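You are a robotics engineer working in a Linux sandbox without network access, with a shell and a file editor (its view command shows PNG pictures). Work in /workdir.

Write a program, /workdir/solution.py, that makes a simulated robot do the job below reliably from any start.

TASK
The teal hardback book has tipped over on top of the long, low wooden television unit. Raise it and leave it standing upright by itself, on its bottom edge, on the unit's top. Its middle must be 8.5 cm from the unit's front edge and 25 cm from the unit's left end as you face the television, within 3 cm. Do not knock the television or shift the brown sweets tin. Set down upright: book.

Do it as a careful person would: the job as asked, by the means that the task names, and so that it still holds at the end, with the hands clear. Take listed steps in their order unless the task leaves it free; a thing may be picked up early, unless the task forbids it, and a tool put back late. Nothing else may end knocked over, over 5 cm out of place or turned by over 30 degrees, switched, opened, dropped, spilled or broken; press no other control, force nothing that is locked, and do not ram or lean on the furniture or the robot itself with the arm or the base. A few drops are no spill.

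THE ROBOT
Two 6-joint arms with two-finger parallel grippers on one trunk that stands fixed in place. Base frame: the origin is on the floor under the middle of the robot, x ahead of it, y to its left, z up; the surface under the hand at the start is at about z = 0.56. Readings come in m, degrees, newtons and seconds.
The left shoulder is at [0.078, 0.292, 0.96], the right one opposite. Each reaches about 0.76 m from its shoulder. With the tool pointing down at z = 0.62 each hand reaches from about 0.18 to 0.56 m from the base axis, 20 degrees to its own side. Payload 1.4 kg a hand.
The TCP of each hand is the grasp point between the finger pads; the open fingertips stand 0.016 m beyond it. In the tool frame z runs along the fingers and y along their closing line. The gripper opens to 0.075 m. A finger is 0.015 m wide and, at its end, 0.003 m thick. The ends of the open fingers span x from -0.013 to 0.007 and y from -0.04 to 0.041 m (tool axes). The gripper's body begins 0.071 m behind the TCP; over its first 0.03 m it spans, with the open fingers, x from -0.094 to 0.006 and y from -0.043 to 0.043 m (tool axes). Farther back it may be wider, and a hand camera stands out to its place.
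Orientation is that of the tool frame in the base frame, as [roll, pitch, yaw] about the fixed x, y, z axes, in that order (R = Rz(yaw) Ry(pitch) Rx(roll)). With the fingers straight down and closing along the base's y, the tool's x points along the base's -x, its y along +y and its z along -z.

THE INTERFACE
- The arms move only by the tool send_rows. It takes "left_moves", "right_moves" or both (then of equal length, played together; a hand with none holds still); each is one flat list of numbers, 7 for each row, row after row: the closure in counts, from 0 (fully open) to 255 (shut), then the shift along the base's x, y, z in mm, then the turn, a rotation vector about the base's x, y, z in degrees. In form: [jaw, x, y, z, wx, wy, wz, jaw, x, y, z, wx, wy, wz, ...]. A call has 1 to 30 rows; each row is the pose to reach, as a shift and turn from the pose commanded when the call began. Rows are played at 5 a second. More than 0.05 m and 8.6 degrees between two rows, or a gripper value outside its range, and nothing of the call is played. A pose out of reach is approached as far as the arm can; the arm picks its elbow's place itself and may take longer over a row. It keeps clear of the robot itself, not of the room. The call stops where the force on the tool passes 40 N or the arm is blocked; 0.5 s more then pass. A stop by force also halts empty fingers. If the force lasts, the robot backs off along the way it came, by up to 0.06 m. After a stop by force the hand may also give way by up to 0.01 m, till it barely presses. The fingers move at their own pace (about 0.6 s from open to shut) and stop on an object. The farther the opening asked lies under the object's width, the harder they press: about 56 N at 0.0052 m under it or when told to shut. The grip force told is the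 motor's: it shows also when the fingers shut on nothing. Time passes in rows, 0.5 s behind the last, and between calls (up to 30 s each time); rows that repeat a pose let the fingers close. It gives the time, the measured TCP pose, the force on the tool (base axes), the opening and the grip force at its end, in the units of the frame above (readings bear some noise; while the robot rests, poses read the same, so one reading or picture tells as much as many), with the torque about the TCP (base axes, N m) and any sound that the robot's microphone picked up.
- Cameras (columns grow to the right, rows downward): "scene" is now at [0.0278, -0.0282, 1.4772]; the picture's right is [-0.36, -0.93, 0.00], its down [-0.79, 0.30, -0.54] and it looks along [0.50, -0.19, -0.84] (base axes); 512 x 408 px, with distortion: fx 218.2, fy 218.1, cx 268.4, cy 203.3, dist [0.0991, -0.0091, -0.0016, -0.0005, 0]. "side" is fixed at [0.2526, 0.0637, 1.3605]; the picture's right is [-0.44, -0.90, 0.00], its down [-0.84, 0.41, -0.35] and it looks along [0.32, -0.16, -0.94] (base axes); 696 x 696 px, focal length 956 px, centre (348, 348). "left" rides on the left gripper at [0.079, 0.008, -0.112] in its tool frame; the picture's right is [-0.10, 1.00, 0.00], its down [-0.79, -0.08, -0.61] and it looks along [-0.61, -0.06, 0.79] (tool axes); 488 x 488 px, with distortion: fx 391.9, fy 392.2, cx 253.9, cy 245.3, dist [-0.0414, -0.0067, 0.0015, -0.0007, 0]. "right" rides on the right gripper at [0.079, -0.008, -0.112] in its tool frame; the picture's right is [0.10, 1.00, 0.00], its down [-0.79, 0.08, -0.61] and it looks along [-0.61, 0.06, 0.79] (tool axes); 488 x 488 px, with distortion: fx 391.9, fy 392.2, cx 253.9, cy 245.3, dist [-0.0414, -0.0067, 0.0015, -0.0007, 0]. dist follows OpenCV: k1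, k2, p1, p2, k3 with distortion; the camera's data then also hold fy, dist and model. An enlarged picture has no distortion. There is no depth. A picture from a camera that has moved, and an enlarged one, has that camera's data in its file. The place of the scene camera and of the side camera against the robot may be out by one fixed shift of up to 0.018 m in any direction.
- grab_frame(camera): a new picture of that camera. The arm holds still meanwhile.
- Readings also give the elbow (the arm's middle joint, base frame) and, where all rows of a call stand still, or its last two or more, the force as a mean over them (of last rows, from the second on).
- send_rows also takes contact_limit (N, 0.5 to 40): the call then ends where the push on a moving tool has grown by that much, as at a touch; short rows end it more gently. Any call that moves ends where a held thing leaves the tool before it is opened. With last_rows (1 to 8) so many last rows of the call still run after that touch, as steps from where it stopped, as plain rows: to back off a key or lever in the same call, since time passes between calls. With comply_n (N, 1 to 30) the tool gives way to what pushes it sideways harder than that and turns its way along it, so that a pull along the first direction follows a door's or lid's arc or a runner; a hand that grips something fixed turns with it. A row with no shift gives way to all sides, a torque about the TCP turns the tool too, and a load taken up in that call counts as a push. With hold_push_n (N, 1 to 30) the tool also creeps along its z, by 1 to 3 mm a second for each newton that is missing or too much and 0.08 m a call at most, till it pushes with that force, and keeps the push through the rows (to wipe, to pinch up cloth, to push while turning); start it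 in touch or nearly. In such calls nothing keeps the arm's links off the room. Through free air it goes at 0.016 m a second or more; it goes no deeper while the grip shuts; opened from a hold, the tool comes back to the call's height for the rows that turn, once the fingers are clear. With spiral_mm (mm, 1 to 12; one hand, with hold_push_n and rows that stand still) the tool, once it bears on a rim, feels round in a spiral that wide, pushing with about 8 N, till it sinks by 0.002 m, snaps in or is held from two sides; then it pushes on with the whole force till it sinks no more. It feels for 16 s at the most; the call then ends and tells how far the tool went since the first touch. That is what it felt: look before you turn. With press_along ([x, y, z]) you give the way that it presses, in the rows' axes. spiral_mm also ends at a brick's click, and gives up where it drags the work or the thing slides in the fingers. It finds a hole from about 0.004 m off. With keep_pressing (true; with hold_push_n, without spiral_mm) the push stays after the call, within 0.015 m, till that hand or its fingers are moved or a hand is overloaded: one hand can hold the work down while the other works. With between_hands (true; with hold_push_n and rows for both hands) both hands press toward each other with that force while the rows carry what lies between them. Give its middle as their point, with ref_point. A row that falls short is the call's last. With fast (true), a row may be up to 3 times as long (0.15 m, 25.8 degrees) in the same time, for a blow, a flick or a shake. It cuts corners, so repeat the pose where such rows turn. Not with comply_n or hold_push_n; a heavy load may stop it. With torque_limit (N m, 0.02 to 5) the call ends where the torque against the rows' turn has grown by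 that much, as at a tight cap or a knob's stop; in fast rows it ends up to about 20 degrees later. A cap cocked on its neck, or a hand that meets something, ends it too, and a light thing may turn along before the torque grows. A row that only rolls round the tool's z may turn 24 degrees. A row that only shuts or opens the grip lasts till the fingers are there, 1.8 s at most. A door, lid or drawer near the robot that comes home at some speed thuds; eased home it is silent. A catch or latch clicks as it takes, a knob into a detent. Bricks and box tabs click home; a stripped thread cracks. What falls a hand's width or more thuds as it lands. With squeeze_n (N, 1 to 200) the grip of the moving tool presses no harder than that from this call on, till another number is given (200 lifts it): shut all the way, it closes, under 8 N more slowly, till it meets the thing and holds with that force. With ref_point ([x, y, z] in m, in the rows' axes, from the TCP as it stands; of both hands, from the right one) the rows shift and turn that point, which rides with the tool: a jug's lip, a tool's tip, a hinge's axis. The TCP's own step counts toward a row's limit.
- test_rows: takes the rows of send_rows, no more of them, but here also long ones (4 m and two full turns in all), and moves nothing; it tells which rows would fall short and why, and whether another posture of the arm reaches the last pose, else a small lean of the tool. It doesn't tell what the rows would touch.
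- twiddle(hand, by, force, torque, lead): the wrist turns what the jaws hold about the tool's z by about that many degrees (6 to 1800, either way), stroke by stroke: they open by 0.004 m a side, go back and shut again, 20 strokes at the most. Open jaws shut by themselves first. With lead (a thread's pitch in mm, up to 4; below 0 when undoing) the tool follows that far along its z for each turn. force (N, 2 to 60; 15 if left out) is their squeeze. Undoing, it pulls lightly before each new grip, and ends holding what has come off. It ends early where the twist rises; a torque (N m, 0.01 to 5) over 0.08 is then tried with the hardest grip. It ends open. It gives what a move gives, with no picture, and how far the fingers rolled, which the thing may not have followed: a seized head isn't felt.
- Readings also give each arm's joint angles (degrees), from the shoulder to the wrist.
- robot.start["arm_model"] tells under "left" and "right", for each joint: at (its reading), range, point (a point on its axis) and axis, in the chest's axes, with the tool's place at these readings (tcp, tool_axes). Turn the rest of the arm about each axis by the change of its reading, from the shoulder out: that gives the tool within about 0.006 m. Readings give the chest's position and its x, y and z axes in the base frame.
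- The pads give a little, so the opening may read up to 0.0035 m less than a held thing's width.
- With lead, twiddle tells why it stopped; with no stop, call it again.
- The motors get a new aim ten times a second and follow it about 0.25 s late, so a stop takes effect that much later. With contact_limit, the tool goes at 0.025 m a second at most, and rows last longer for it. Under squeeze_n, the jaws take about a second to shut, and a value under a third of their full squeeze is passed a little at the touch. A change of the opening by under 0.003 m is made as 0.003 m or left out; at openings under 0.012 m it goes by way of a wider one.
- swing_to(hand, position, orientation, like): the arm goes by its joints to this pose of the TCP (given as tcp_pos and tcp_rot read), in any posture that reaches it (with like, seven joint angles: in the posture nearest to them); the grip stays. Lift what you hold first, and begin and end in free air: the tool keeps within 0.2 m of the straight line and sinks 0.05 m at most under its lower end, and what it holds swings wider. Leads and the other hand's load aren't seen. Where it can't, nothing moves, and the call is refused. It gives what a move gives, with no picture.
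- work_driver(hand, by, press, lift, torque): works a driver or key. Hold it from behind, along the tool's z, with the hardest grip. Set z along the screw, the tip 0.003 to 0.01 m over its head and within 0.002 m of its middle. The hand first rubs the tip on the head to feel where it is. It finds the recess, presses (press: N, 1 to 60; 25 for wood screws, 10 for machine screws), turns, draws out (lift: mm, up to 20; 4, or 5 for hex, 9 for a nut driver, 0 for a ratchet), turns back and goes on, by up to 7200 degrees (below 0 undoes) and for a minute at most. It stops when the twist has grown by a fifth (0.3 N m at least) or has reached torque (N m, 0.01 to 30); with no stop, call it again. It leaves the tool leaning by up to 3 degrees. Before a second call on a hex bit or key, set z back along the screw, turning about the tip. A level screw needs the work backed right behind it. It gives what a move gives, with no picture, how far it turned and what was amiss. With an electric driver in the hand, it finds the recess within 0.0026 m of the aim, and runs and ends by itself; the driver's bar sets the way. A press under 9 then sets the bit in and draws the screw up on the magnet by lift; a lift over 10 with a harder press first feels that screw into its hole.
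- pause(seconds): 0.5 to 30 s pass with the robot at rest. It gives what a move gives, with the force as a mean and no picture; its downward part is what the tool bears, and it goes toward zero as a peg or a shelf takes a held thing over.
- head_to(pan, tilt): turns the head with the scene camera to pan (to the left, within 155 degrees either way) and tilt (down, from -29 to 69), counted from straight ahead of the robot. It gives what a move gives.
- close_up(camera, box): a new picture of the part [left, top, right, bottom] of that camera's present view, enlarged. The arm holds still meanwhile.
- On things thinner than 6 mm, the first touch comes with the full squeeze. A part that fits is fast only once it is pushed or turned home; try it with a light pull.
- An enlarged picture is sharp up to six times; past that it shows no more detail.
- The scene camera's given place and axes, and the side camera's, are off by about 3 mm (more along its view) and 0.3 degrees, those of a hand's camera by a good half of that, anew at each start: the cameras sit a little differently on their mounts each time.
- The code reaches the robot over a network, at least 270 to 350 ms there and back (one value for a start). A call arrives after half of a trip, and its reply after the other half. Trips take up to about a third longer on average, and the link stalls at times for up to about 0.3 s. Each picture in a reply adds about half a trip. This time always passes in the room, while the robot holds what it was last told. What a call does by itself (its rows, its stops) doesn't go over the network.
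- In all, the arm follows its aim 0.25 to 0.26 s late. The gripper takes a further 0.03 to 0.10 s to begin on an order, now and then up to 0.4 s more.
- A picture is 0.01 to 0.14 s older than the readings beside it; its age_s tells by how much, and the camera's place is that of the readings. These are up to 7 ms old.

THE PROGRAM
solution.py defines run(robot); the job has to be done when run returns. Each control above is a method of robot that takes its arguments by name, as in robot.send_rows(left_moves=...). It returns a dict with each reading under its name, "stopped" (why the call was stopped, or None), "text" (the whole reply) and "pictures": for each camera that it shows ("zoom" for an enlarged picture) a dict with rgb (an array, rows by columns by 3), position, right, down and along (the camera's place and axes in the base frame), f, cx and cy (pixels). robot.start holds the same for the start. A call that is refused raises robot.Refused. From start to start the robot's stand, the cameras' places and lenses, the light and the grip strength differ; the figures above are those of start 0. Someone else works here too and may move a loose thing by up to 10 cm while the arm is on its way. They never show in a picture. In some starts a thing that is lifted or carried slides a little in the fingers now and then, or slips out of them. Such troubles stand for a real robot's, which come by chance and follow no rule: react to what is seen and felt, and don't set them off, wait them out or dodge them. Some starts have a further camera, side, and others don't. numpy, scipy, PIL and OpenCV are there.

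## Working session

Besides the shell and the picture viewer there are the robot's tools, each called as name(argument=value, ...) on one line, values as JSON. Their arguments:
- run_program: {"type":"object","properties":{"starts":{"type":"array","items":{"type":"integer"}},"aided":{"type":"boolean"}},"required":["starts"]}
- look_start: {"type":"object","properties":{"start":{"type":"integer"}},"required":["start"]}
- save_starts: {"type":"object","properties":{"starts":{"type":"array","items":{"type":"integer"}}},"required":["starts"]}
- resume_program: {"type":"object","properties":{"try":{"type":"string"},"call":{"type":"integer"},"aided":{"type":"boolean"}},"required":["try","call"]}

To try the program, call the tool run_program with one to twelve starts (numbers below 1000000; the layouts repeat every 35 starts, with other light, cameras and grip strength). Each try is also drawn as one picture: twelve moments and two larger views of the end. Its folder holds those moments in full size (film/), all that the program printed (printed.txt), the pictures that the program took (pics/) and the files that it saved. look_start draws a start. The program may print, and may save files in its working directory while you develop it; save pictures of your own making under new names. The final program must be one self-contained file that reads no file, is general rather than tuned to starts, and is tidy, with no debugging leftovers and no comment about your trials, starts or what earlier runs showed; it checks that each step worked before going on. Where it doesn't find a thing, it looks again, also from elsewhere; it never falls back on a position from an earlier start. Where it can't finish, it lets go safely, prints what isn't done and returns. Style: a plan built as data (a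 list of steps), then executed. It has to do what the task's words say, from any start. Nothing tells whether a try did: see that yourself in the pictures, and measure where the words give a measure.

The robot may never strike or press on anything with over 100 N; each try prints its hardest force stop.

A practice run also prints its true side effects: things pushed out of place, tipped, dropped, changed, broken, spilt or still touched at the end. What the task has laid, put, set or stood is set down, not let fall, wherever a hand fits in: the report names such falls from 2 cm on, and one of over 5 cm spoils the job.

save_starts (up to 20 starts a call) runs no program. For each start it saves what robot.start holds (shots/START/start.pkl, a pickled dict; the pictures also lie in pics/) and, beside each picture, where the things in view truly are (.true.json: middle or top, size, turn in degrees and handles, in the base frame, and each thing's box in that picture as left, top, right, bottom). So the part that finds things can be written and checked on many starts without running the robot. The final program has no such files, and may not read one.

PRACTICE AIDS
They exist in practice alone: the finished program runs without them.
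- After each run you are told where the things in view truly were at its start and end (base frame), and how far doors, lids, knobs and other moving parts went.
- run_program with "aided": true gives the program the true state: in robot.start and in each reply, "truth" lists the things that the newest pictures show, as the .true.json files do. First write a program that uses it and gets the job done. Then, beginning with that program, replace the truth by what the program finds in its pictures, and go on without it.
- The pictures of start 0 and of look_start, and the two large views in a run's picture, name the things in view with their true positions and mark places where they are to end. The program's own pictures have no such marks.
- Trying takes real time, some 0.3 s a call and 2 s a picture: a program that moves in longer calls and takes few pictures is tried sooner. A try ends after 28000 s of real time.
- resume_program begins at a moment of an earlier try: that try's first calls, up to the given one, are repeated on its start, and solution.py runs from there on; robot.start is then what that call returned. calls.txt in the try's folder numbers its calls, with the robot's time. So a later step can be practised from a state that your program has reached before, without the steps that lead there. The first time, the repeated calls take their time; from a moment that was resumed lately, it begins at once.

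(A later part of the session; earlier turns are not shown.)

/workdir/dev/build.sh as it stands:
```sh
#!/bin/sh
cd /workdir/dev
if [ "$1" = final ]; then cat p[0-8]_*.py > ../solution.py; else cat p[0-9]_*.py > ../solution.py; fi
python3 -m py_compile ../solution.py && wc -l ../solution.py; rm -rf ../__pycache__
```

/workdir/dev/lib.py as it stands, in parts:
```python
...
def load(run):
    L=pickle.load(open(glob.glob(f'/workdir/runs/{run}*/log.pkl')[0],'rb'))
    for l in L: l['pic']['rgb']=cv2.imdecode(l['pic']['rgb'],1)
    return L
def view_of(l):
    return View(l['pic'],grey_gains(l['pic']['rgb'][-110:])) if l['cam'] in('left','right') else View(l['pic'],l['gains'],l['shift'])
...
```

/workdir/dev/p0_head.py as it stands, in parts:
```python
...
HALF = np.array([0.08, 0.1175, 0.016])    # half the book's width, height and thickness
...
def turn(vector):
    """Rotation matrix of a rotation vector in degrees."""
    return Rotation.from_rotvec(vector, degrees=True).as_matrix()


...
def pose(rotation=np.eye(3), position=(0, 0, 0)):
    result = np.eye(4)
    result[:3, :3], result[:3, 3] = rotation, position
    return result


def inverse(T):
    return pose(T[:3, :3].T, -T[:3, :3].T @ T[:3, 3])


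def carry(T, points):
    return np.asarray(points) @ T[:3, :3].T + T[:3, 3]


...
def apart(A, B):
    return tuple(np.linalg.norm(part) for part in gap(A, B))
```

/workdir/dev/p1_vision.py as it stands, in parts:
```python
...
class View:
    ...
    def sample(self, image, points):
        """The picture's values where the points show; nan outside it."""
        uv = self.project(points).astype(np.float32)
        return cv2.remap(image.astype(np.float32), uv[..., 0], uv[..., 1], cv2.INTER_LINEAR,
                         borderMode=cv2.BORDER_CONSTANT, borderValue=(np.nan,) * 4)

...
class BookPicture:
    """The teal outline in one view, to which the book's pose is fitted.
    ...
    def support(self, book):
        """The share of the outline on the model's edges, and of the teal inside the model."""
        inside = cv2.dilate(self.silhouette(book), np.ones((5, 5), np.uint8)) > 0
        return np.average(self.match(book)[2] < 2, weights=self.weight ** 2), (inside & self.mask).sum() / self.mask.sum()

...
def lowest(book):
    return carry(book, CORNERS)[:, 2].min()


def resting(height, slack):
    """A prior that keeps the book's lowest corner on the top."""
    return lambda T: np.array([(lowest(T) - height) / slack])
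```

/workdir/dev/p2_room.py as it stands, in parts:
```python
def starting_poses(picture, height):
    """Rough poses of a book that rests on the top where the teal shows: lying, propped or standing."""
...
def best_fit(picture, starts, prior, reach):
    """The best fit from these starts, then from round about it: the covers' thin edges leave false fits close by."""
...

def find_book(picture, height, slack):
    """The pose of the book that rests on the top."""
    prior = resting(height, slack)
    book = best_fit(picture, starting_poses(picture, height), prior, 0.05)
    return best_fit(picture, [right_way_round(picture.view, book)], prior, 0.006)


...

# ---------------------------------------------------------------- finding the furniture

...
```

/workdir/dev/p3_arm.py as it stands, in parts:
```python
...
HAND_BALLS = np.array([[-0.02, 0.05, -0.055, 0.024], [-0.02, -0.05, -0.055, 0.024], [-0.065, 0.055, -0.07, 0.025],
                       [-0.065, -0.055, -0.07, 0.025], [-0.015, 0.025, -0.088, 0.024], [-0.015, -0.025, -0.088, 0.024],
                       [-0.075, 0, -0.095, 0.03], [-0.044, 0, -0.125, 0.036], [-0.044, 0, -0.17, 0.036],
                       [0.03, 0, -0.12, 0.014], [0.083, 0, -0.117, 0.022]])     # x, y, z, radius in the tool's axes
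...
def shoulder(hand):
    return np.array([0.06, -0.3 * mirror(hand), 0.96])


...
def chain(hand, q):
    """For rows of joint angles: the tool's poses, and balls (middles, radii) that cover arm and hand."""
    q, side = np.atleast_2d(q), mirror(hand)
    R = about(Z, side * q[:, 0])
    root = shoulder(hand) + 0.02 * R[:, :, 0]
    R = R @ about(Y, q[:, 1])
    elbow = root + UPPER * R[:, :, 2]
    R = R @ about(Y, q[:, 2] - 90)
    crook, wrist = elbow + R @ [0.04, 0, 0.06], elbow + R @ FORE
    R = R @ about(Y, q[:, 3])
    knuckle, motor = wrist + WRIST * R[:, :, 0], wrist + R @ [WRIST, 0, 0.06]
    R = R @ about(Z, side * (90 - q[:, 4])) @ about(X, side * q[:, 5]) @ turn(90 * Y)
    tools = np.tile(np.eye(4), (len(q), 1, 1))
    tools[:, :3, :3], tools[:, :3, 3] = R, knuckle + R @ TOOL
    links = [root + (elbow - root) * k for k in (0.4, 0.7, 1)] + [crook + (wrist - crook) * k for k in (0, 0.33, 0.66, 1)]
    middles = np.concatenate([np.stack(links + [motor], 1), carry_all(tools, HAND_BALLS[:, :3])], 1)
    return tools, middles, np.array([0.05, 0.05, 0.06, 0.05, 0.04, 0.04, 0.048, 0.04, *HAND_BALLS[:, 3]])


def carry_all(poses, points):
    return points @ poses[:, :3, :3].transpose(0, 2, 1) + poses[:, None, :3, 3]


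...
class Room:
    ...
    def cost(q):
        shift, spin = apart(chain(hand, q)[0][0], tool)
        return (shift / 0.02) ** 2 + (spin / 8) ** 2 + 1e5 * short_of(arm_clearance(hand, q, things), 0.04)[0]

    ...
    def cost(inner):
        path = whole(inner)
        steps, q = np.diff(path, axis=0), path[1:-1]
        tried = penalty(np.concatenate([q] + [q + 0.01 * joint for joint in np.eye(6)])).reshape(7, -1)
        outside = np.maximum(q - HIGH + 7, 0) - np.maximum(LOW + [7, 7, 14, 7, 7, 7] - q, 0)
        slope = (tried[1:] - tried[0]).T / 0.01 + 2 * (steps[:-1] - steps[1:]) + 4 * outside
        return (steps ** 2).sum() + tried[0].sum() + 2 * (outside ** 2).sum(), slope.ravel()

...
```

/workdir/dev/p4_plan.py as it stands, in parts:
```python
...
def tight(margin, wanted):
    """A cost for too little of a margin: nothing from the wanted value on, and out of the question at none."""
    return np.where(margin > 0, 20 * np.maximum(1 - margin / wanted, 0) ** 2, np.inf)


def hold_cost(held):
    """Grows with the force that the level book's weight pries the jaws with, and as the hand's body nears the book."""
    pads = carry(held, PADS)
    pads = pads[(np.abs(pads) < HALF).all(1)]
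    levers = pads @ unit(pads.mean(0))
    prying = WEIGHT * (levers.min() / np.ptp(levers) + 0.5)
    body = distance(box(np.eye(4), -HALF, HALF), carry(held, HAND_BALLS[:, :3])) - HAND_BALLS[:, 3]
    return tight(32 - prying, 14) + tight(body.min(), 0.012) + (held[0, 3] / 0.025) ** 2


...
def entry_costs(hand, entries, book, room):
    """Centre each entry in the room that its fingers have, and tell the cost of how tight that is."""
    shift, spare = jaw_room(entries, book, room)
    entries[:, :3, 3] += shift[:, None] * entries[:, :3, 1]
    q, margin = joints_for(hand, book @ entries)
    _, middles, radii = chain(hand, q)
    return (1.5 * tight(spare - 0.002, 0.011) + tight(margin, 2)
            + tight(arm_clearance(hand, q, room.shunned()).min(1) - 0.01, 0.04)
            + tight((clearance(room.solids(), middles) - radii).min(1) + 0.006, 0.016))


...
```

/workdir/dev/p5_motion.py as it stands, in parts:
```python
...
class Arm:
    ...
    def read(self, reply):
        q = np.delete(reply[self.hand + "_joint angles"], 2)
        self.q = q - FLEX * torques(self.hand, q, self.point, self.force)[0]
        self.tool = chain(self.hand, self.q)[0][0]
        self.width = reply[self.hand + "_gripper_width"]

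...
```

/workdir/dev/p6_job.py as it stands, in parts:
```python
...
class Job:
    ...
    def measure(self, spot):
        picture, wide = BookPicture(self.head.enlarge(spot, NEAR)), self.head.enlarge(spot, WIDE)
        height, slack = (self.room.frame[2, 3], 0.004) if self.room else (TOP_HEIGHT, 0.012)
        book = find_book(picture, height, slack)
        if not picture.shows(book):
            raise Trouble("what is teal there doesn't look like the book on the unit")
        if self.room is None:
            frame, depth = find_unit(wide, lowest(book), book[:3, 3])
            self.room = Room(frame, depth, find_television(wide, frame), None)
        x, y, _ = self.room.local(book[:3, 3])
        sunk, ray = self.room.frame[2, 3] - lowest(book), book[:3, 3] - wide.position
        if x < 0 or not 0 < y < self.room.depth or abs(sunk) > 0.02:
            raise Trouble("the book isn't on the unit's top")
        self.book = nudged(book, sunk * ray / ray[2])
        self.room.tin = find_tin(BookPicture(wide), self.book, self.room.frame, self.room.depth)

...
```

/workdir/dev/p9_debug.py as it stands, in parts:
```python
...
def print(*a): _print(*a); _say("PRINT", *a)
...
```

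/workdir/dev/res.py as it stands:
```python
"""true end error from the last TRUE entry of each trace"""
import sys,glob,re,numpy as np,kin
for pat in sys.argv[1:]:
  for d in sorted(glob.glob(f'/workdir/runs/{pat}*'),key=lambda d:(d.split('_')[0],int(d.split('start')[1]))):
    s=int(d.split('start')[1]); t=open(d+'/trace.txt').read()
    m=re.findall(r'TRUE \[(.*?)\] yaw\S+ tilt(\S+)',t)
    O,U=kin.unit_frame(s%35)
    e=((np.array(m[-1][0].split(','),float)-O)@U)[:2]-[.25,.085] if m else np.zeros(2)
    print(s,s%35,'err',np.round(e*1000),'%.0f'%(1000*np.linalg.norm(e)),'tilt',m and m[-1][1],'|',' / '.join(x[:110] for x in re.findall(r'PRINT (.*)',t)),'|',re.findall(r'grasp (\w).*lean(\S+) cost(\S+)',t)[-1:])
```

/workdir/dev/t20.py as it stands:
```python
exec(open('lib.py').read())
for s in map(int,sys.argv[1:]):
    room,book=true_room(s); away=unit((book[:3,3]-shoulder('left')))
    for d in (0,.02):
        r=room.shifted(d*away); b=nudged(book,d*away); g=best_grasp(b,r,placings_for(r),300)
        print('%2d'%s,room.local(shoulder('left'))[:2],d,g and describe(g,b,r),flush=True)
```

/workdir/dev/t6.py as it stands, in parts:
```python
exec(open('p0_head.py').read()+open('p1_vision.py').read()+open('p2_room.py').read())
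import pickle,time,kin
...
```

```bash
cd /workdir/dev; python3 - <<'E'
s=open('p3_arm.py').read()
a=s.index('    links = [root'); b=s.index('def carry_all')
s=s[:a]+'''    links = [elbow, *(crook + (wrist - crook) * k for k in (0, 0.33, 0.66, 1)), motor]
    middles = np.concatenate([np.stack(links, 1), carry_all(tools, HAND_BALLS[:, :3])], 1)
    return tools, middles, np.array([0.06, 0.05, 0.04, 0.04, 0.048, 0.04, *HAND_BALLS[:, 3]])


'''+s[b:]
s=s.replace('''    root = shoulder(hand) + 0.02 * R[:, :, 0]
''','''    root = shoulder(hand) + 0.02 * R[:, :, 0]
''')
open('p3_arm.py','w').write(s)
E
export OMP_NUM_THREADS=1; (python3 t20.py 0 3 5 8 12 14 18 21 23 > a.txt & python3 t20.py 24 20 25 28 29 32 33 34 > b.txt; wait); cat a.txt b.txt
```

```text
 0 [ 0.38  -0.472] 0 l x -48 slant  24 way  1 skew  -5  -0 depth 33 hc  4 room 10 pick 15 yaw  40 lean  4 place 15 cost  8.3
 0 [ 0.38  -0.472] 0.02 l x -48 slant  18 way  1 skew -10  -0 depth 33 hc  4 room  9 pick 15 yaw  40 lean  8 place 13 cost 12.8
 3 [ 0.538 -0.586] 0 r x -60 slant -18 way  1 skew -20  10 depth 38 hc  6 room  9 pick 11 yaw  10 lean  0 place 56 cost 21.1
 3 [ 0.538 -0.586] 0.02 r x -60 slant -18 way  1 skew -20   5 depth 38 hc  6 room  9 pick 11 yaw  10 lean  0 place 59 cost 18.9
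 5 [ 0.359 -0.532] 0 l x -48 slant  18 way  1 skew -10  -0 depth 27 hc  5 room 10 pick 13 yaw  40 lean 12 place  7 cost 24.8
 5 [ 0.359 -0.532] 0.02 l x -60 slant  30 way -1 skew  -0 -15 depth 32 hc  6 room 10 pick  4 yaw  90 lean  4 place 12 cost 35.6
 8 [ 0.4   -0.496] 0 l x -48 slant  12 way  1 skew -10   0 depth 33 hc  4 room  9 pick 16 yaw  40 lean 12 place 12 cost 16.4
 8 [ 0.4   -0.496] 0.02 l x -48 slant  12 way  1 skew -15  -0 depth 27 hc  6 room 10 pick 13 yaw  40 lean 16 place 12 cost 24.8
12 [ 0.416 -0.524] 0 l x -48 slant   6 way  1 skew -15   0 depth 27 hc  8 room 10 pick 14 yaw  40 lean 20 place 10 cost 31.9
12 [ 0.416 -0.524] 0.02 l x -48 slant   6 way  1 skew -20  10 depth 27 hc  8 room 10 pick  9 yaw  40 lean 24 place  9 cost 46.5
14 [ 0.368 -0.518] 0 l x -48 slant  18 way  1 skew -10  -0 depth 27 hc  5 room 10 pick 16 yaw  40 lean 12 place 10 cost 20.3
14 [ 0.368 -0.518] 0.02 l x -48 slant   6 way  1 skew -15   0 depth 33 hc  4 room 10 pick 15 yaw  30 lean 24 place 13 cost 30.2
18 [ 0.336 -0.519] 0 l x -48 slant  18 way  1 skew  -5   0 depth 33 hc  4 room 10 pick 14 yaw  30 lean 16 place 12 cost 17.5
18 [ 0.336 -0.519] 0.02 l x -48 slant  18 way  1 skew -10  -0 depth 27 hc  5 room 10 pick 14 yaw  30 lean 20 place 12 cost 23.9
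21 [ 0.423 -0.503] 0 l x -48 slant  12 way  1 skew -15  -0 depth 27 hc  6 room 10 pick 13 yaw  40 lean 16 place 12 cost 23.9
21 [ 0.423 -0.503] 0.02 l x -48 slant   6 way  1 skew -20   5 depth 27 hc  8 room 11 pick 13 yaw  40 lean 20 place 10 cost 34.7
23 [ 0.416 -0.512] 0 l x -48 slant  12 way  1 skew -15  -0 depth 27 hc  6 room 10 pick 12 yaw  40 lean 16 place  9 cost 26.9
23 [ 0.416 -0.512] 0.02 l x -48 slant   6 way  1 skew -20   5 depth 27 hc  8 room 11 pick 12 yaw  40 lean 20 place  7 cost 39.5
24 [ 0.311 -0.26 ] 0 l x -48 slant  54 way  1 skew  -5  -0 depth 34 hc  4 room 11 pick 16 yaw  20 lean  0 place 33 cost  4.7
24 [ 0.311 -0.26 ] 0.02 l x -48 slant  48 way  1 skew  -5  -0 depth 34 hc  4 room 11 pick 20 yaw  20 lean  0 place 38 cost  4.7
20 [ 0.544 -0.639] 0 r x -60 slant -18 way  1 skew -20   5 depth 38 hc  6 room  9 pick 12 yaw  10 lean  0 place 64 cost 18.3
20 [ 0.544 -0.639] 0.02 r x -60 slant -18 way  1 skew -15   5 depth 38 hc  6 room  9 pick  8 yaw   0 lean  0 place 64 cost 17.9
25 [ 0.394 -0.502] 0 l x -48 slant  18 way  1 skew -10  -0 depth 27 hc  5 room 10 pick 13 yaw  40 lean 12 place 13 cost 17.3
25 [ 0.394 -0.502] 0.02 l x -48 slant  12 way  1 skew -15  -0 depth 27 hc  6 room 10 pick 12 yaw  40 lean 16 place 10 cost 26.1
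28 [ 0.361 -0.543] 0 l x -60 slant  30 way -1 skew   0 -20 depth 38 hc  6 room  9 pick  9 yaw  80 lean  4 place 13 cost 29.4
28 [ 0.361 -0.543] 0.02 l x -48 slant  12 way  1 skew -20   5 depth 27 hc  6 room 10 pick 11 yaw  40 lean 20 place  5 cost 45.3
29 [ 0.415 -0.514] 0 l x -48 slant  12 way  1 skew -15  -0 depth 27 hc  6 room 10 pick 12 yaw  40 lean 16 place  9 cost 28.3
29 [ 0.415 -0.514] 0.02 l x -48 slant   6 way  1 skew -20   5 depth 27 hc  8 room 11 pick 11 yaw  40 lean 20 place  6 cost 41.6
32 [ 0.422 -0.512] 0 l x -48 slant   6 way  1 skew -15   0 depth 33 hc  4 room 10 pick 14 yaw  40 lean 20 place 13 cost 28.9
32 [ 0.422 -0.512] 0.02 l x -48 slant   6 way  1 skew -20   5 depth 27 hc  8 room 11 pick 10 yaw  40 lean 24 place 13 cost 42.1
33 [ 0.415 -0.519] 0 l x -48 slant   6 way  1 skew -15   0 depth 33 hc  4 room 10 pick 14 yaw  40 lean 20 place 12 cost 29.9
33 [ 0.415 -0.519] 0.02 l x -48 slant   6 way  1 skew -20   5 depth 27 hc  8 room 11 pick 10 yaw  40 lean 24 place 12 cost 43.5
34 [ 0.365 -0.518] 0 l x -48 slant  18 way  1 skew -10  -0 depth 33 hc  4 room  9 pick 14 yaw  40 lean 12 place 10 cost 20.4
34 [ 0.365 -0.518] 0.02 l x -60 slant  30 way -1 skew   0 -20 depth 38 hc  6 room  9 pick  7 yaw  80 lean  0 place 13 cost 30.0
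```

```bash
cd /workdir/dev; python3 - <<'E'
s=open('p4_plan.py').read()
s=s.replace('.min(1) + 0.006, 0.016))','.min(1) + 0.004, 0.024))').replace('tight(32 - prying, 14)','tight(32 - prying, 16)')
open('p4_plan.py','w').write(s)
s=open('p2_room.py').read()
a=s.index('def find_book'); b=s.index('# ---------------------------------------------------------------- finding the furniture')
s=s[:a]+'''def markings(view, book):
    """How plainly the cover that shows has the hinge's groove by the spine, and whether it is printed."""
    side = np.sign(carry(inverse(book), view.position)[2])
    x, y = np.meshgrid(np.arange(-74, 75) / 1000, np.linspace(-0.1, 0.1, 60))
    points = carry(book, np.stack([x, y, np.full_like(x, side * HALF[2])], -1))
    shade, teal = np.nan_to_num(view.sample(view.g, points)), view.sample(view.teal(), points) > 0.5
    groove = np.minimum(shade[:, :14], shade[:, 8:22]) - shade[:, 4:18]
    return np.median(groove, axis=0).max(), np.mean(~teal & (shade > np.median(shade) + 0.25)) > 0.02


def find_book(picture, height, slack, before=None):
    """The pose of the book that rests on the top.

    Its outline is nearly the same four ways round.  Which way it is follows from the pose that
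    it had before, if it has turned but little, or else from the groove and the front's printing.
    """
    prior = resting(height, slack)
    book = best_fit(picture, starting_poses(picture, height), prior, 0.05)
    twins = [book @ pose(turn(180 * axis)) for axis in (0 * Z, Z, X, Y)]
    alike = [twin for twin in twins if before is not None and apart(twin, before)[1] < 30]
    if alike:
        return best_fit(picture, alike, prior, 0.012)
    book = max((best_fit(picture, [twin], prior, 0.012) for twin in twins[:2]), key=lambda T: markings(picture.view, T)[0])
    front_shows = carry(inverse(book), picture.view.position)[2] > 0
    return book if markings(picture.view, book)[1] == front_shows else book @ pose(turn(180 * X))


'''+s[b:]
open('p2_room.py','w').write(s)
s=open('p6_job.py').read()
s=s.replace('find_book(picture, height, slack)','find_book(picture, height, slack, self.book)')
open('p6_job.py','w').write(s)
E
cat > t22.py <<'E'
exec(open('lib.py').read())
for d in sys.argv[1:]:
    L=load(d.split('/')[-1]); last=None
    for l in L:
        if 'survey' in l['tag'] and l['cam']=='zoom' and last['cam']=='scene':
            bp=BookPicture(view_of(l)); b=find_book(bp,.56+l['shift'][2],.012)
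            tw=best_fit(bp,[b@pose(turn(180*Z))],resting(lowest(b),.012),.012)
            t=l['truth'] and l['truth'].get('book')
            print(d[-11:],l['n'],'up',(b[2,:3]*10).round().astype(int),'ydir',(b[:2,1]*10).round().astype(int),'groove %.2f vs %.2f'%(markings(bp.view,b)[0],markings(bp.view,tw)[0]),markings(bp.view,b)[1],'cost %.0f vs %.0f'%(bp.cost(b),bp.cost(tw)),np.round(bp.support(b),2),t and t['tilt'],flush=True)
        last=l
E
export OMP_NUM_THREADS=1; (python3 t22.py ../runs/026* > a.txt & python3 t22.py ../runs/020_start1* ../runs/020_start[79] > b.txt; wait); cat a.txt b.txt
```

```text
026_start20 9 up [ -3   0 -10] ydir [-1 10] groove 0.41 vs -0.00 False cost 13 vs 22 [0.99 1.  ] 90
026_start20 48 up [ 0 10  0] ydir [0 0] groove 0.38 vs 0.00 True cost 37 vs 43 [0.96 1.  ] 0
026_start21 9 up [-3  0 -9] ydir [-6  8] groove 0.39 vs -0.00 False cost 20 vs 26 [0.98 1.  ] 90
026_start21 36 up [ -3   0 -10] ydir [-5  9] groove 0.41 vs -0.00 False cost 22 vs 39 [0.94 1.  ] 90
026_start21 77 up [ 0 10  0] ydir [0 0] groove 0.39 vs 0.00 True cost 19 vs 68 [1. 1.] 0
026_start22 9 up [-3  0 -9] ydir [-7  7] groove 0.40 vs -0.00 False cost 27 vs 34 [0.96 1.  ] 90
026_start22 59 up [ 0 10  0] ydir [0 0] groove 0.38 vs 0.01 True cost 39 vs 46 [0.96 1.  ] 0
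026_start23 9 up [ -3   0 -10] ydir [-6  8] groove 0.38 vs -0.00 False cost 25 vs 35 [0.96 1.  ] 90
026_start23 36 up [ -3   0 -10] ydir [-5  9] groove 0.39 vs -0.00 False cost 29 vs 44 [0.91 1.  ] 90
026_start25 9 up [-3  0 -9] ydir [-6  8] groove 0.38 vs -0.00 False cost 22 vs 29 [0.97 1.  ] 90
026_start25 23 up [ -2   0 -10] ydir [-5  8] groove 0.39 vs -0.00 False cost 24 vs 37 [0.95 1.  ] 90
026_start25 52 up [ -2   0 -10] ydir [-5  8] groove 0.40 vs -0.00 False cost 28 vs 45 [0.94 1.  ] 90
026_start25 81 up [ -2  -1 -10] ydir [-5  9] groove 0.39 vs -0.00 False cost 39 vs 44 [0.85 1.  ] 90
026_start25 125 up [ 0 10  0] ydir [0 0] groove 0.37 vs -0.00 True cost 17 vs 34 [0.98 1.  ] 0
026_start26 9 up [-3  0 -9] ydir [-6  8] groove 0.37 vs -0.00 False cost 23 vs 32 [0.97 1.  ] 90
026_start26 23 up [  0   0 -10] ydir [-6  8] groove 0.34 vs -0.00 False cost 23 vs 39 [0.91 1.  ] 90
026_start26 52 up [  0   0 -10] ydir [-5  8] groove 0.38 vs -0.00 False cost 14 vs 42 [0.99 1.  ] 90
026_start26 97 up [ 0 10  0] ydir [0 0] groove 0.38 vs -0.00 True cost 27 vs 76 [0.99 1.  ] 0
026_start27 9 up [ -3   0 -10] ydir [-7  7] groove 0.39 vs -0.00 False cost 21 vs 28 [0.97 1.  ] 90
026_start27 48 up [ 0 10  0] ydir [0 0] groove 0.38 vs -0.00 True cost 35 vs 41 [0.96 1.  ] 0
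026_start28 9 up [-3  0 -9] ydir [-6  8] groove 0.38 vs -0.00 False cost 13 vs 22 [0.99 1.  ] 90
026_start28 36 up [ -3   0 -10] ydir [-6  8] groove 0.40 vs -0.00 False cost 18 vs 27 [0.94 1.  ] 90
026_start28 76 up [ 0 10  0] ydir [0 0] groove 0.39 vs -0.01 True cost 38 vs 41 [0.96 1.  ] 0
026_start29 9 up [-3  0 -9] ydir [-7  8] groove 0.38 vs -0.00 False cost 15 vs 21 [0.98 1.  ] 90
026_start29 56 up [ 0 10  0] ydir [0 0] groove 0.39 vs -0.00 True cost 18 vs 33 [0.97 1.  ] 0
026_start32 9 up [-3  0 -9] ydir [-6  8] groove 0.36 vs -0.00 False cost 23 vs 34 [0.96 1.  ] 90
026_start32 50 up [ 0 10  0] ydir [0 0] groove 0.36 vs -0.00 True cost 22 vs 29 [0.96 1.  ] 0
026_start33 9 up [-3  0 -9] ydir [-6  8] groove 0.38 vs -0.00 False cost 23 vs 30 [0.97 1.  ] 90
026_start33 56 up [ 0 10  0] ydir [0 0] groove 0.38 vs -0.01 True cost 17 vs 32 [0.97 1.  ] 0
/026_start8 9 up [ -3   0 -10] ydir [-7  7] groove 0.37 vs -0.01 False cost 17 vs 24 [0.99 1.  ] 90
/026_start8 48 up [ 0 10  0] ydir [0 0] groove 0.38 vs -0.01 True cost 20 vs 27 [0.97 1.  ] 0
020_start10 9 up [-3  0 -9] ydir [-7  7] groove 0.37 vs -0.00 False cost 21 vs 28 [0.96 1.  ] 90
020_start10 53 up [ 0 10  0] ydir [0 0] groove 0.37 vs -0.00 True cost 16 vs 25 [0.98 1.  ] 0
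020_start11 9 up [-3  0 -9] ydir [-8  6] groove 0.38 vs -0.00 False cost 16 vs 27 [0.98 1.  ] 90
020_start11 58 up [ 0 10  0] ydir [0 0] groove 0.36 vs 0.00 True cost 22 vs 30 [0.97 1.  ] 0
020_start13 9 up [-3  0 -9] ydir [-8  6] groove 0.37 vs -0.00 False cost 17 vs 26 [1. 1.] 90
020_start13 49 up [ 0 10  0] ydir [0 0] groove 0.38 vs 0.00 True cost 41 vs 49 [0.96 1.  ] 0
020_start14 9 up [ -3   0 -10] ydir [-7  7] groove 0.37 vs -0.00 False cost 15 vs 25 [0.99 1.  ] 90
020_start14 59 up [ 0 10  0] ydir [0 0] groove 0.33 vs -0.00 True cost 12 vs 36 [0.99 1.  ] 0
020_start15 9 up [-3  0 -9] ydir [-7  7] groove 0.37 vs 0.00 False cost 16 vs 26 [0.99 1.  ] 90
020_start15 48 up [ 0 10  0] ydir [0 0] groove 0.36 vs -0.00 True cost 44 vs 46 [0.95 1.  ] 0
020_start16 9 up [ -3   0 -10] ydir [-7  7] groove 0.35 vs -0.01 False cost 16 vs 26 [0.98 1.  ] 90
020_start16 23 up [ -2   0 -10] ydir [-7  7] groove 0.35 vs -0.00 False cost 16 vs 25 [0.98 1.  ] 90
020_start16 43 up [ -2   0 -10] ydir [-7  7] groove 0.36 vs -0.00 False cost 19 vs 30 [0.97 1.  ] 90
020_start16 87 up [ 0 10  0] ydir [0 0] groove 0.33 vs -0.00 True cost 11 vs 38 [0.99 1.  ] 0
020_start17 9 up [-3  0 -9] ydir [-1 10] groove 0.40 vs -0.00 False cost 11 vs 22 [0.97 1.  ] 90
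020_start17 56 up [ 0 10  0] ydir [0 0] groove 0.33 vs 0.00 True cost 28 vs 21 [0.94 1.  ] 0
020_start18 9 up [-3  0 -9] ydir [-7  7] groove 0.37 vs -0.00 False cost 14 vs 26 [0.98 1.  ] 90
020_start18 23 up [  0   0 -10] ydir [-6  8] groove 0.33 vs 0.00 False cost 23 vs 46 [0.96 1.  ] 90
020_start18 45 up [  0   0 -10] ydir [-6  8] groove 0.36 vs -0.00 False cost 21 vs 47 [0.96 1.  ] 90
020_start18 94 up [ 0 10  0] ydir [0 0] groove 0.23 vs -0.01 False cost 24 vs 46 [1. 1.] 0
020_start19 9 up [-3  0 -9] ydir [-7  7] groove 0.38 vs -0.00 False cost 19 vs 29 [0.98 1.  ] 90
020_start19 23 up [ -2   0 -10] ydir [-6  8] groove 0.38 vs -0.00 False cost 26 vs 42 [0.97 1.  ] 90
020_start19 68 up [ 0 10  0] ydir [0 0] groove 0.37 vs 0.00 True cost 21 vs 28 [0.97 1.  ] 0
/020_start7 9 up [-3  0 -9] ydir [-7  7] groove 0.37 vs -0.00 False cost 20 vs 34 [0.98 1.  ] 90
/020_start7 48 up [ 0 10  0] ydir [0 0] groove 0.38 vs -0.00 True cost 40 vs 44 [0.95 1.  ] 0
/020_start9 9 up [-3  0 -9] ydir [-7  7] groove 0.38 vs -0.00 False cost 15 vs 27 [0.99 1.  ] 90
/020_start9 56 up [ 0 10  0] ydir [0 0] groove 0.37 vs 0.00 True cost 22 vs 29 [0.97 1.  ] 0
```

```bash
cd /workdir/dev; ./build.sh; grep -v "^     #" ../runs/026_start25/trace.txt | cut -c1-200 | sed -n 9,50p
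```

```text
1462 ../solution.py
* find the book and the furniture (call 18)
   #24 measure c[207.  155.9  34.5] up[-13.1  -0.4 -76.9] yaw-5 low0.0 sup[0.95, 1.0] TRUE [0.614, -0.098, 0.594] yaw33.0 tilt90 z[0.56, 0.628]
   room [682.3 164.4 553.7] depth 0.424 tv [396.5 196.7] tin [ 34.  108.5 142.  191.5]
* put the fingertips on the cover (call 24)
   #27 check_unmoved c[207.  155.9  34.5] up[-13.1  -0.4 -76.9] yaw-5 low0.0 sup[0.85, 1.0] TRUE [0.614, -0.098, 0.594] yaw33.0 tilt90 z[0.56, 0.628] tin [0.715, -0.021, 0.577]
   #28 sight shift[ -1.9 -11.8   5.6] twist[-1.2  1.5 -1.5] sup[0.77, 1.0]
   #31 check_unmoved c[207.  155.9  34.5] up[-13.1  -0.4 -76.9] yaw-5 low0.0 sup[0.83, 1.0] TRUE [0.614, -0.098, 0.594] yaw33.0 tilt90 z[0.56, 0.628] tin [0.715, -0.021, 0.577]
   stroke right [ 52.7  34.9 -31. ] z [-39.2 -15.7 -90.6] shift [ -0.  -56.5   0. ]
* draw the book over the front edge (call 32)
   #37 find_again c[208.9 138.1  38.5] up[-11.2  -3.4 -78.2] yaw-7 low0.2 sup[0.72, 1.0] TRUE [0.606, -0.089, 0.594] yaw32.0 tilt90 z[0.56, 0.628] tin [0.715, -0.02, 0.577]
   #39 find_again c[209.5 136.5  39. ] up[-11.9  -3.3 -77.6] yaw-7 low0.0 sup[0.58, 1.0] TRUE [0.606, -0.088, 0.594] yaw32.0 tilt90 z[0.56, 0.628] tin [0.715, -0.02, 0.577]
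   #41 find_again c[206.8 143.6  33. ] up[-11.9  -0.4 -78.1] yaw-6 low-0.1 sup[0.65, 1.0] TRUE [0.606, -0.088, 0.594] yaw32.0 tilt90 z[0.56, 0.628] tin [0.715, -0.02, 0.577]
* withdraw the hand (call 41)
* find the book and the furniture (call 47)
   #53 measure c[207.4 142.5  34.3] up[-13.   -0.3 -77. ] yaw-6 low-0.0 sup[0.94, 1.0] TRUE [0.606, -0.088, 0.594] yaw32.0 tilt90 z[0.56, 0.628]
   room [680.4 152.6 559.3] depth 0.424 tv [396.5 196.7] tin [ 34.  110.5 142.  193.5]
* put the fingertips on the cover (call 53)
   #56 check_unmoved c[207.4 142.5  34.3] up[-13.   -0.3 -77. ] yaw-6 low-0.0 sup[0.78, 1.0] TRUE [0.606, -0.088, 0.594] yaw32.0 tilt90 z[0.56, 0.628] tin [0.715, -0.02, 0.577]
   #57 sight shift[-4.  -6.9  6.9] twist[-0.3  0.7 -1.5] sup[0.86, 1.0]
   #60 check_unmoved c[207.4 142.5  34.3] up[-13.   -0.3 -77. ] yaw-6 low-0.0 sup[0.81, 1.0] TRUE [0.606, -0.088, 0.594] yaw32.0 tilt90 z[0.56, 0.628] tin [0.715, -0.02, 0.577]
   stroke right [ 52.2  45.5 -31. ] z [-33.2  26.1 -90.6] shift [  0.  -42.1   0. ]
* draw the book over the front edge (call 61)
   #66 find_again c[210.2 134.4  39.3] up[-12.5  -3.  -77.1] yaw-7 low0.1 sup[0.73, 1.0] TRUE [0.605, -0.087, 0.594] yaw32.0 tilt90 z[0.56, 0.627] tin [0.715, -0.02, 0.577]
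   #68 find_again c[209.1 135.2  38.2] up[-11.1  -3.5 -78.3] yaw-7 low-0.0 sup[0.68, 1.0] TRUE [0.604, -0.086, 0.594] yaw32.0 tilt90 z[0.56, 0.627] tin [0.715, -0.02, 0.577]
   #70 find_again c[208.2 117.   33.5] up[-12.6  -0.3 -77.3] yaw-10 low-0.2 sup[0.8, 1.0] TRUE [0.589, -0.068, 0.593] yaw28.0 tilt90 z[0.56, 0.627] tin [0.715, -0.02, 0.577]
* withdraw the hand (call 70)
* find the book and the furniture (call 76)
   #82 measure c[207.1 115.1  34. ] up[-12.8  -0.3 -77.2] yaw-10 low-0.0 sup[0.94, 1.0] TRUE [0.589, -0.066, 0.593] yaw29.0 tilt90 z[0.56, 0.627]
   room [678.4 157.5 560.6] depth 0.424 tv [396.5 196.7] tin [ 32.  108.5 140.  193.5]
* bring the hand to the book (call 82)
   #85 check_unmoved c[207.1 115.1  34. ] up[-12.8  -0.3 -77.2] yaw-10 low-0.0 sup[0.94, 1.0] TRUE [0.589, -0.066, 0.593] yaw29.0 tilt90 z[0.56, 0.627] tin [0.715, -0.02, 0.577]
   #86 sight shift[-15.7 -10.8  23. ] twist[2.1 4.4 0.3] sup[0.96, 1.0]
   #88 sight shift[-16.3  -9.7  22.7] twist[1.8 4.2 0.6] sup[0.88, 0.99]
   grasp left at[-48. 107.   0.] slant0 way1 skew[-30.   0.   0.] depth26 yaw30 lean20 cost71.4
* put the fingers round the book (call 90)
   #91 check_unmoved c[207.1 115.1  34. ] up[-12.8  -0.3 -77.2] yaw-10 low-0.0 sup[0.94, 1.0] TRUE [0.589, -0.066, 0.593] yaw29.0 tilt90 z[0.56, 0.627] tin [0.715, -0.02, 0.577]
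* take hold of the book (call 92)
* lift the book (call 95)
   #96 watch c[219.9 138.2  84.1] up[-12.   28.5 -58.7] yaw-10 low-2.3 sup[0.89, 1.0] TRUE [0.592, -0.092, 0.647] yaw98.0 tilt61 z[0.56, 0.734] tin [0.715, -0.02, 0.577] held [-43.3 109.9  -6.1] [ 3.4
   #99 watch c[215.8 138.5 106.6] up[-12.7  30.1 -56.8] yaw-9 low16.8 sup[0.96, 1.0] TRUE [0.594, -0.09, 0.671] yaw99.0 tilt60 z[0.58, 0.761] tin [0.715, -0.02, 0.577] held [-42.5 112.1  -2.3] [ 4.  -
* carry the book over its place (call 99)
   grasp left at[-48. 107.   0.] slant0 way1 skew[-30.   0.   0.] depth26 yaw30 lean16 cost71.4
```

run_program(starts=[23,30,31,34,105,108,110,117,129,133,137,138], aided=true)

```text
start 23: the program ran to its end; ended at 139 s after 52 calls; force stops 0; side effects: none; picture: runs/028_start23/film.png
truly, at the start (base frame, m): book middle [0.65, -0.022, 0.6], turned 39.0 degrees; television middle [0.266, -0.479, 0.8], turned -141.0 degrees; sweets tin middle [0.744, -0.004, 0.577], turned 129.0 degrees
truly, at the end (base frame, m): book middle [0.569, -0.063, 0.677], turned 169.0 degrees
truly, parts that move: toy cupboard left door turns from 0 (shut) to 100 (open) degrees: 0 at the start, 0 to 0 on the way, 0 at the end; toy cupboard right door turns from 0 (shut) to 100 (open) degrees: 0 at the start, 0 to 0 on the way, 0 at the end
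The book stands upright, 0.2 cm from its place.

start 30: the program ran to its end; ended at 231 s after 86 calls; force stops 0; side effects: none; picture: runs/028_start30/film.png
truly, at the start (base frame, m): book middle [0.5, -0.404, 0.6], turned 5.0 degrees; sweets tin middle [0.588, -0.441, 0.577], turned 95.0 degrees; television plug middle [0.392, -0.728, 0.78], turned -175.0 degrees; television cord middle [0.231, -0.69, 0.592]; toy cupboard right door middle [0.279, -0.303, 0.332], turned to 0.0 degrees (shut 0.0, open 100.0)
truly, at the end (base frame, m): book middle [0.411, -0.391, 0.678], turned 115.0 degrees
truly, parts that move: toy cupboard right door turns from 0 (shut) to 100 (open) degrees: 0 at the start, 0 to 0 on the way, 0 at the end; table lamp switch slides from 0 (shut) to 2 (open) mm: -0 at the start, -0 to -0 on the way, -0 at the end; toy cupboard left door turns from 0 (shut) to 100 (open) degrees: 0 at the start, 0 to 0 on the way, 0 at the end
Could not carry the book over its place: there is no free way for the book.
The book stands upright, 0.4 cm from its place.

start 31: the program ran to its end; ended at 144 s after 52 calls; force stops 0; side effects: none; picture: runs/028_start31/film.png
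truly, at the start (base frame, m): book middle [0.645, -0.001, 0.6], turned 46.0 degrees; television middle [0.32, -0.502, 0.8], turned -134.0 degrees; television plug middle [0.776, -0.315, 0.78], turned -134.0 degrees; television cord middle [0.63, -0.393, 0.592]; sweets tin middle [0.735, 0.029, 0.577], turned 136.0 degrees
truly, at the end (base frame, m): book middle [0.562, -0.047, 0.677], turned 166.0 degrees; television rack top top [0.642, 0.021, 0.56], turned -134.0 degrees
truly, parts that move: toy cupboard left door turns from 0 (shut) to 100 (open) degrees: 0 at the start, 0 to 0 on the way, 0 at the end; toy cupboard right door turns from 0 (shut) to 100 (open) degrees: 0 at the start, 0 to 0 on the way, 0 at the end
The book stands upright, 0.9 cm from its place.

start 34: the program ran to its end; ended at 150 s after 54 calls; force stops 0; side effects: none; picture: runs/028_start34/film.png
truly, at the start (base frame, m): book middle [0.638, -0.019, 0.6], turned 43.0 degrees; television middle [0.289, -0.503, 0.8], turned -137.0 degrees; sweets tin middle [0.73, 0.006, 0.577], turned 133.0 degrees; television plug middle [0.754, -0.34, 0.78], turned -137.0 degrees; toy cupboard right door middle [0.402, -0.076, 0.332], turned to 0.0 degrees (shut 0.0, open 100.0)
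truly, at the end (base frame, m): book middle [0.554, -0.061, 0.677], turned 175.0 degrees; television rack top top [0.636, 0.003, 0.56], turned -137.0 degrees
truly, parts that move: toy cupboard right door turns from 0 (shut) to 100 (open) degrees: 0 at the start, 0 to 0 on the way, 0 at the end; toy cupboard left door turns from 0 (shut) to 100 (open) degrees: 0 at the start, 0 to 0 on the way, 0 at the end
The book stands upright, 1.1 cm from its place.

start 105: the program ran to its end; ended at 131 s after 53 calls; force stops 0; side effects: none; picture: runs/028_start105/film.png
truly, at the start (base frame, m): book middle [0.597, -0.013, 0.6], turned 39.0 degrees; television middle [0.217, -0.473, 0.8], turned -140.0 degrees; sweets tin middle [0.69, 0.006, 0.577], turned 130.0 degrees
truly, at the end (base frame, m): book middle [0.514, -0.048, 0.677], turned 170.0 degrees
truly, parts that move: toy cupboard left door turns from 0 (shut) to 100 (open) degrees: 0 at the start, 0 to 0 on the way, 0 at the end; toy cupboard right door turns from 0 (shut) to 100 (open) degrees: 0 at the start, 0 to 0 on the way, 0 at the end
The book stands upright, 0.8 cm from its place.

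start 108: the program ran to its end; ended at 454 s after 169 calls; force stops 2, the hardest at 40 N; side effects: none; picture: runs/028_start108/film.png
truly, at the start (base frame, m): book middle [0.439, -0.394, 0.6], turned 0.0 degrees; television plug middle [0.302, -0.706, 0.78], turned 180.0 degrees; sweets tin middle [0.523, -0.439, 0.577], turned 90.0 degrees; television cord middle [0.145, -0.654, 0.592]; television middle [-0.148, -0.506, 0.8], turned 180.0 degrees
truly, at the end (base frame, m): book middle [0.351, -0.374, 0.677], turned 119.0 degrees
truly, parts that move: toy cupboard left door turns from 0 (shut) to 100 (open) degrees: 0 at the start, 0 to 0 on the way, 0 at the end; toy cupboard right door turns from 0 (shut) to 100 (open) degrees: 0 at the start, 0 to 0 on the way, 0 at the end
Could not bring the hand to the book: nothing teal is in view.
Could not draw the book over the front edge: the right arm was stopped in row 9 (right hand): the force on the tool passed its limit at 40 N (the readings are from after the stop); the commanded pose is now the measured one.
Could not draw the book over the front edge: the right arm was stopped in row 9 (right hand): the force on the tool passed its limit at 40 N (the readings are from after the stop); the commanded pose is now the measured one.
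The book stands upright, 0.4 cm from its place.

start 110: the program ran to its end; ended at 155 s after 57 calls; force stops 0; side effects: none; picture: runs/028_start110/film.png
truly, at the start (base frame, m): book middle [0.643, -0.033, 0.6], turned 43.0 degrees; television middle [0.289, -0.513, 0.8], turned -137.0 degrees; television cord middle [0.605, -0.423, 0.592]; television plug middle [0.755, -0.355, 0.78], turned -137.0 degrees
truly, at the end (base frame, m): book middle [0.561, -0.07, 0.677], turned 163.0 degrees; television rack top top [0.641, -0.01, 0.56], turned -137.0 degrees
truly, parts that move: toy cupboard left door turns from 0 (shut) to 100 (open) degrees: 0 at the start, 0 to 0 on the way, 0 at the end; toy cupboard right door turns from 0 (shut) to 100 (open) degrees: 0 at the start, 0 to 0 on the way, 0 at the end
The book stands upright, 1.1 cm from its place.

start 117: the program ran to its end; ended at 267 s after 103 calls; force stops 0; side effects: none; picture: runs/028_start117/film.png
truly, at the start (base frame, m): book middle [0.652, -0.041, 0.6], turned 38.0 degrees; television middle [0.261, -0.492, 0.8], turned -142.0 degrees; television cord middle [0.583, -0.427, 0.592]; toy cupboard right door middle [0.412, -0.077, 0.332], turned to 0.0 degrees (shut 0.0, open 100.0)
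truly, at the end (base frame, m): book middle [0.575, -0.081, 0.677], turned 128.0 degrees; television rack top top [0.653, -0.019, 0.56], turned -142.0 degrees
truly, parts that move: toy cupboard right door turns from 0 (shut) to 100 (open) degrees: 0 at the start, 0 to 0 on the way, 0 at the end; toy cupboard left door turns from 0 (shut) to 100 (open) degrees: 0 at the start, 0 to 0 on the way, 0 at the end
The book stands upright, 0.2 cm from its place.

start 129: the program ran to its end; ended at 134 s after 51 calls; force stops 0; side effects: none; picture: runs/028_start129/film.png
truly, at the start (base frame, m): book middle [0.416, 0.481, 0.6], turned 95.0 degrees; sweets tin middle [0.453, 0.569, 0.577], turned -175.0 degrees; television middle [0.577, -0.093, 0.8], turned -85.0 degrees; television plug middle [0.739, 0.372, 0.78], turned -85.0 degrees
truly, at the end (base frame, m): book middle [0.405, 0.396, 0.677], turned -155.0 degrees; television rack top top [0.397, 0.494, 0.56], turned -85.0 degrees
truly, parts that move: toy cupboard left door turns from 0 (shut) to 100 (open) degrees: 0 at the start, 0 to 0 on the way, 0 at the end; toy cupboard right door turns from 0 (shut) to 100 (open) degrees: 0 at the start, 0 to 0 on the way, 0 at the end
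The book stands upright, 0.3 cm from its place.

start 133: the program ran to its end; ended at 470 s after 171 calls; force stops 0; side effects: none; picture: runs/028_start133/film.png
truly, at the start (base frame, m): book middle [0.627, -0.08, 0.6], turned 39.0 degrees; television middle [0.247, -0.54, 0.8], turned -140.0 degrees; television cord middle [0.568, -0.467, 0.592]; television plug middle [0.722, -0.407, 0.78], turned -140.0 degrees; sweets tin middle [0.721, -0.061, 0.577], turned 130.0 degrees
truly, at the end (base frame, m): book middle [0.534, -0.116, 0.677], turned 160.0 degrees
truly, parts that move: toy cupboard left door turns from 0 (shut) to 100 (open) degrees: 0 at the start, 0 to 0 on the way, 0 at the end; toy cupboard right door turns from 0 (shut) to 100 (open) degrees: 0 at the start, 0 to 0 on the way, 0 at the end
Could not carry the book over its place: the left arm was stopped in row 8 (left hand): the held thing left the tool; the commanded pose is now the measured one.
Could not let go of the book: the left arm doesn't reach that far.
The book stands upright, 1.7 cm from its place.

start 137: the program ran to its end; ended at 154 s after 58 calls; force stops 0; side effects: none; picture: runs/028_start137/film.png
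truly, at the start (base frame, m): book middle [0.655, -0.018, 0.6], turned 39.0 degrees; television middle [0.272, -0.475, 0.8], turned -141.0 degrees; television cord middle [0.593, -0.405, 0.592]; television plug middle [0.747, -0.346, 0.78], turned -141.0 degrees; sweets tin middle [0.748, 0.001, 0.577], turned 129.0 degrees
truly, at the end (base frame, m): book middle [0.561, -0.057, 0.677], turned 159.0 degrees; television rack top top [0.655, 0.005, 0.56], turned -141.0 degrees
truly, parts that move: toy cupboard left door turns from 0 (shut) to 100 (open) degrees: 0 at the start, 0 to 0 on the way, 0 at the end; toy cupboard right door turns from 0 (shut) to 100 (open) degrees: 0 at the start, 0 to 0 on the way, 0 at the end
The book stands upright, 1.7 cm from its place.

start 138: the program ran to its end; ended at 129 s after 49 calls; force stops 0; side effects: none; picture: runs/028_start138/film.png
truly, at the start (base frame, m): book middle [0.659, -0.017, 0.6], turned 40.0 degrees; television middle [0.284, -0.482, 0.8], turned -140.0 degrees; television cord middle [0.603, -0.406, 0.592]; television plug middle [0.757, -0.344, 0.78], turned -140.0 degrees
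truly, at the end (base frame, m): book middle [0.571, -0.052, 0.677], turned 160.0 degrees
truly, parts that move: toy cupboard left door turns from 0 (shut) to 100 (open) degrees: 0 at the start, 0 to 0 on the way, 0 at the end; toy cupboard right door turns from 0 (shut) to 100 (open) degrees: 0 at the start, 0 to 0 on the way, 0 at the end
The book stands upright, 1.3 cm from its place.
```

```bash
cd /workdir/dev; ls; cat build.sh; wc -l p*.py; python3 res.py 028
```

```text
a.txt
b.txt
base0.py
build.sh
e1.py
e2.py
e3.py
e4.py
e5.py
e6.py
kin.py
lib.py
m1.png
m2.png
m3.png
mont.py
old
p0_head.py
p1_vision.py
p2_room.py
p3_arm.py
p4_plan.py
p5_motion.py
p6_job.py
p9_debug.py
res.py
sheet.py
show.py
t1.py
t10.py
t11.py
t12.py
t13.py
t14.py
t15.py
t16.py
t17.py
t18.py
t19.py
t2.py
t20.py
t21.py
t22.py
t3.py
t4.py
t5.py
t6.py
t7.py
t8.py
t9.py
table.py
viz.py
#!/bin/sh
cd /workdir/dev
if [ "$1" = final ]; then cat p[0-8]_*.py > ../solution.py; else cat p[0-9]_*.py > ../solution.py; fi
python3 -m py_compile ../solution.py && wc -l ../solution.py; rm -rf ../__pycache__
   79 p0_head.py
  227 p1_vision.py
  139 p2_room.py
  220 p3_arm.py
  228 p4_plan.py
  146 p5_motion.py
  349 p6_job.py
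   74 p9_debug.py
 1462 total
23 23 err [ 3. -4.] 5 tilt 0 | The book stands upright, 0.2 cm from its place. | [('l', '12', '33.5')]
30 30 err [ 1. -5.] 5 tilt 0 | Could not carry the book over its place: there is no free way for the book. / The book stands upright, 0.4 cm from its place. | [('r', '0', '23.8')]
31 31 err [  5. -12.] 13 tilt 0 | The book stands upright, 0.9 cm from its place. | [('l', '16', '22.0')]
34 34 err [  4. -11.] 12 tilt 0 | The book stands upright, 1.1 cm from its place. | [('l', '16', '20.2')]
105 0 err [  0. -10.] 10 tilt 0 | The book stands upright, 0.8 cm from its place. | [('l', '4', '7.5')]
108 3 err [ 2. -5.] 5 tilt 0 | Could not bring the hand to the book: nothing teal is in view. / Could not draw the book over the front edge: the right arm was stopped in row 9 (right hand): the force on the / Could not draw the book over the front edge: the right arm was stopped in row 9 (right hand): the force on the / The book stands upright, 0.4 cm from its place. | [('r', '0', '9.5')]
110 5 err [ -1. -13.] 13 tilt 0 | The book stands upright, 1.1 cm from its place. | [('l', '24', '21.5')]
117 12 err [-1. -0.] 1 tilt 0 | The book stands upright, 0.2 cm from its place. | [('r', '0', '3.8')]
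129 24 err [-2. -3.] 4 tilt 0 | The book stands upright, 0.3 cm from its place. | [('l', '0', '7.0')]
133 28 err [  9. -15.] 18 tilt 0 | Could not carry the book over its place: the left arm was stopped in row 8 (left hand): the held thing left th / Could not let go of the book: the left arm doesn't reach that far. / The book stands upright, 1.7 cm from its place. | [('l', '20', '40.5')]
137 32 err [ 11. -14.] 18 tilt 0 | The book stands upright, 1.7 cm from its place. | [('l', '24', '19.6')]
138 33 err [  4. -14.] 15 tilt 0 | The book stands upright, 1.3 cm from its place. | [('l', '20', '47.5')]
```

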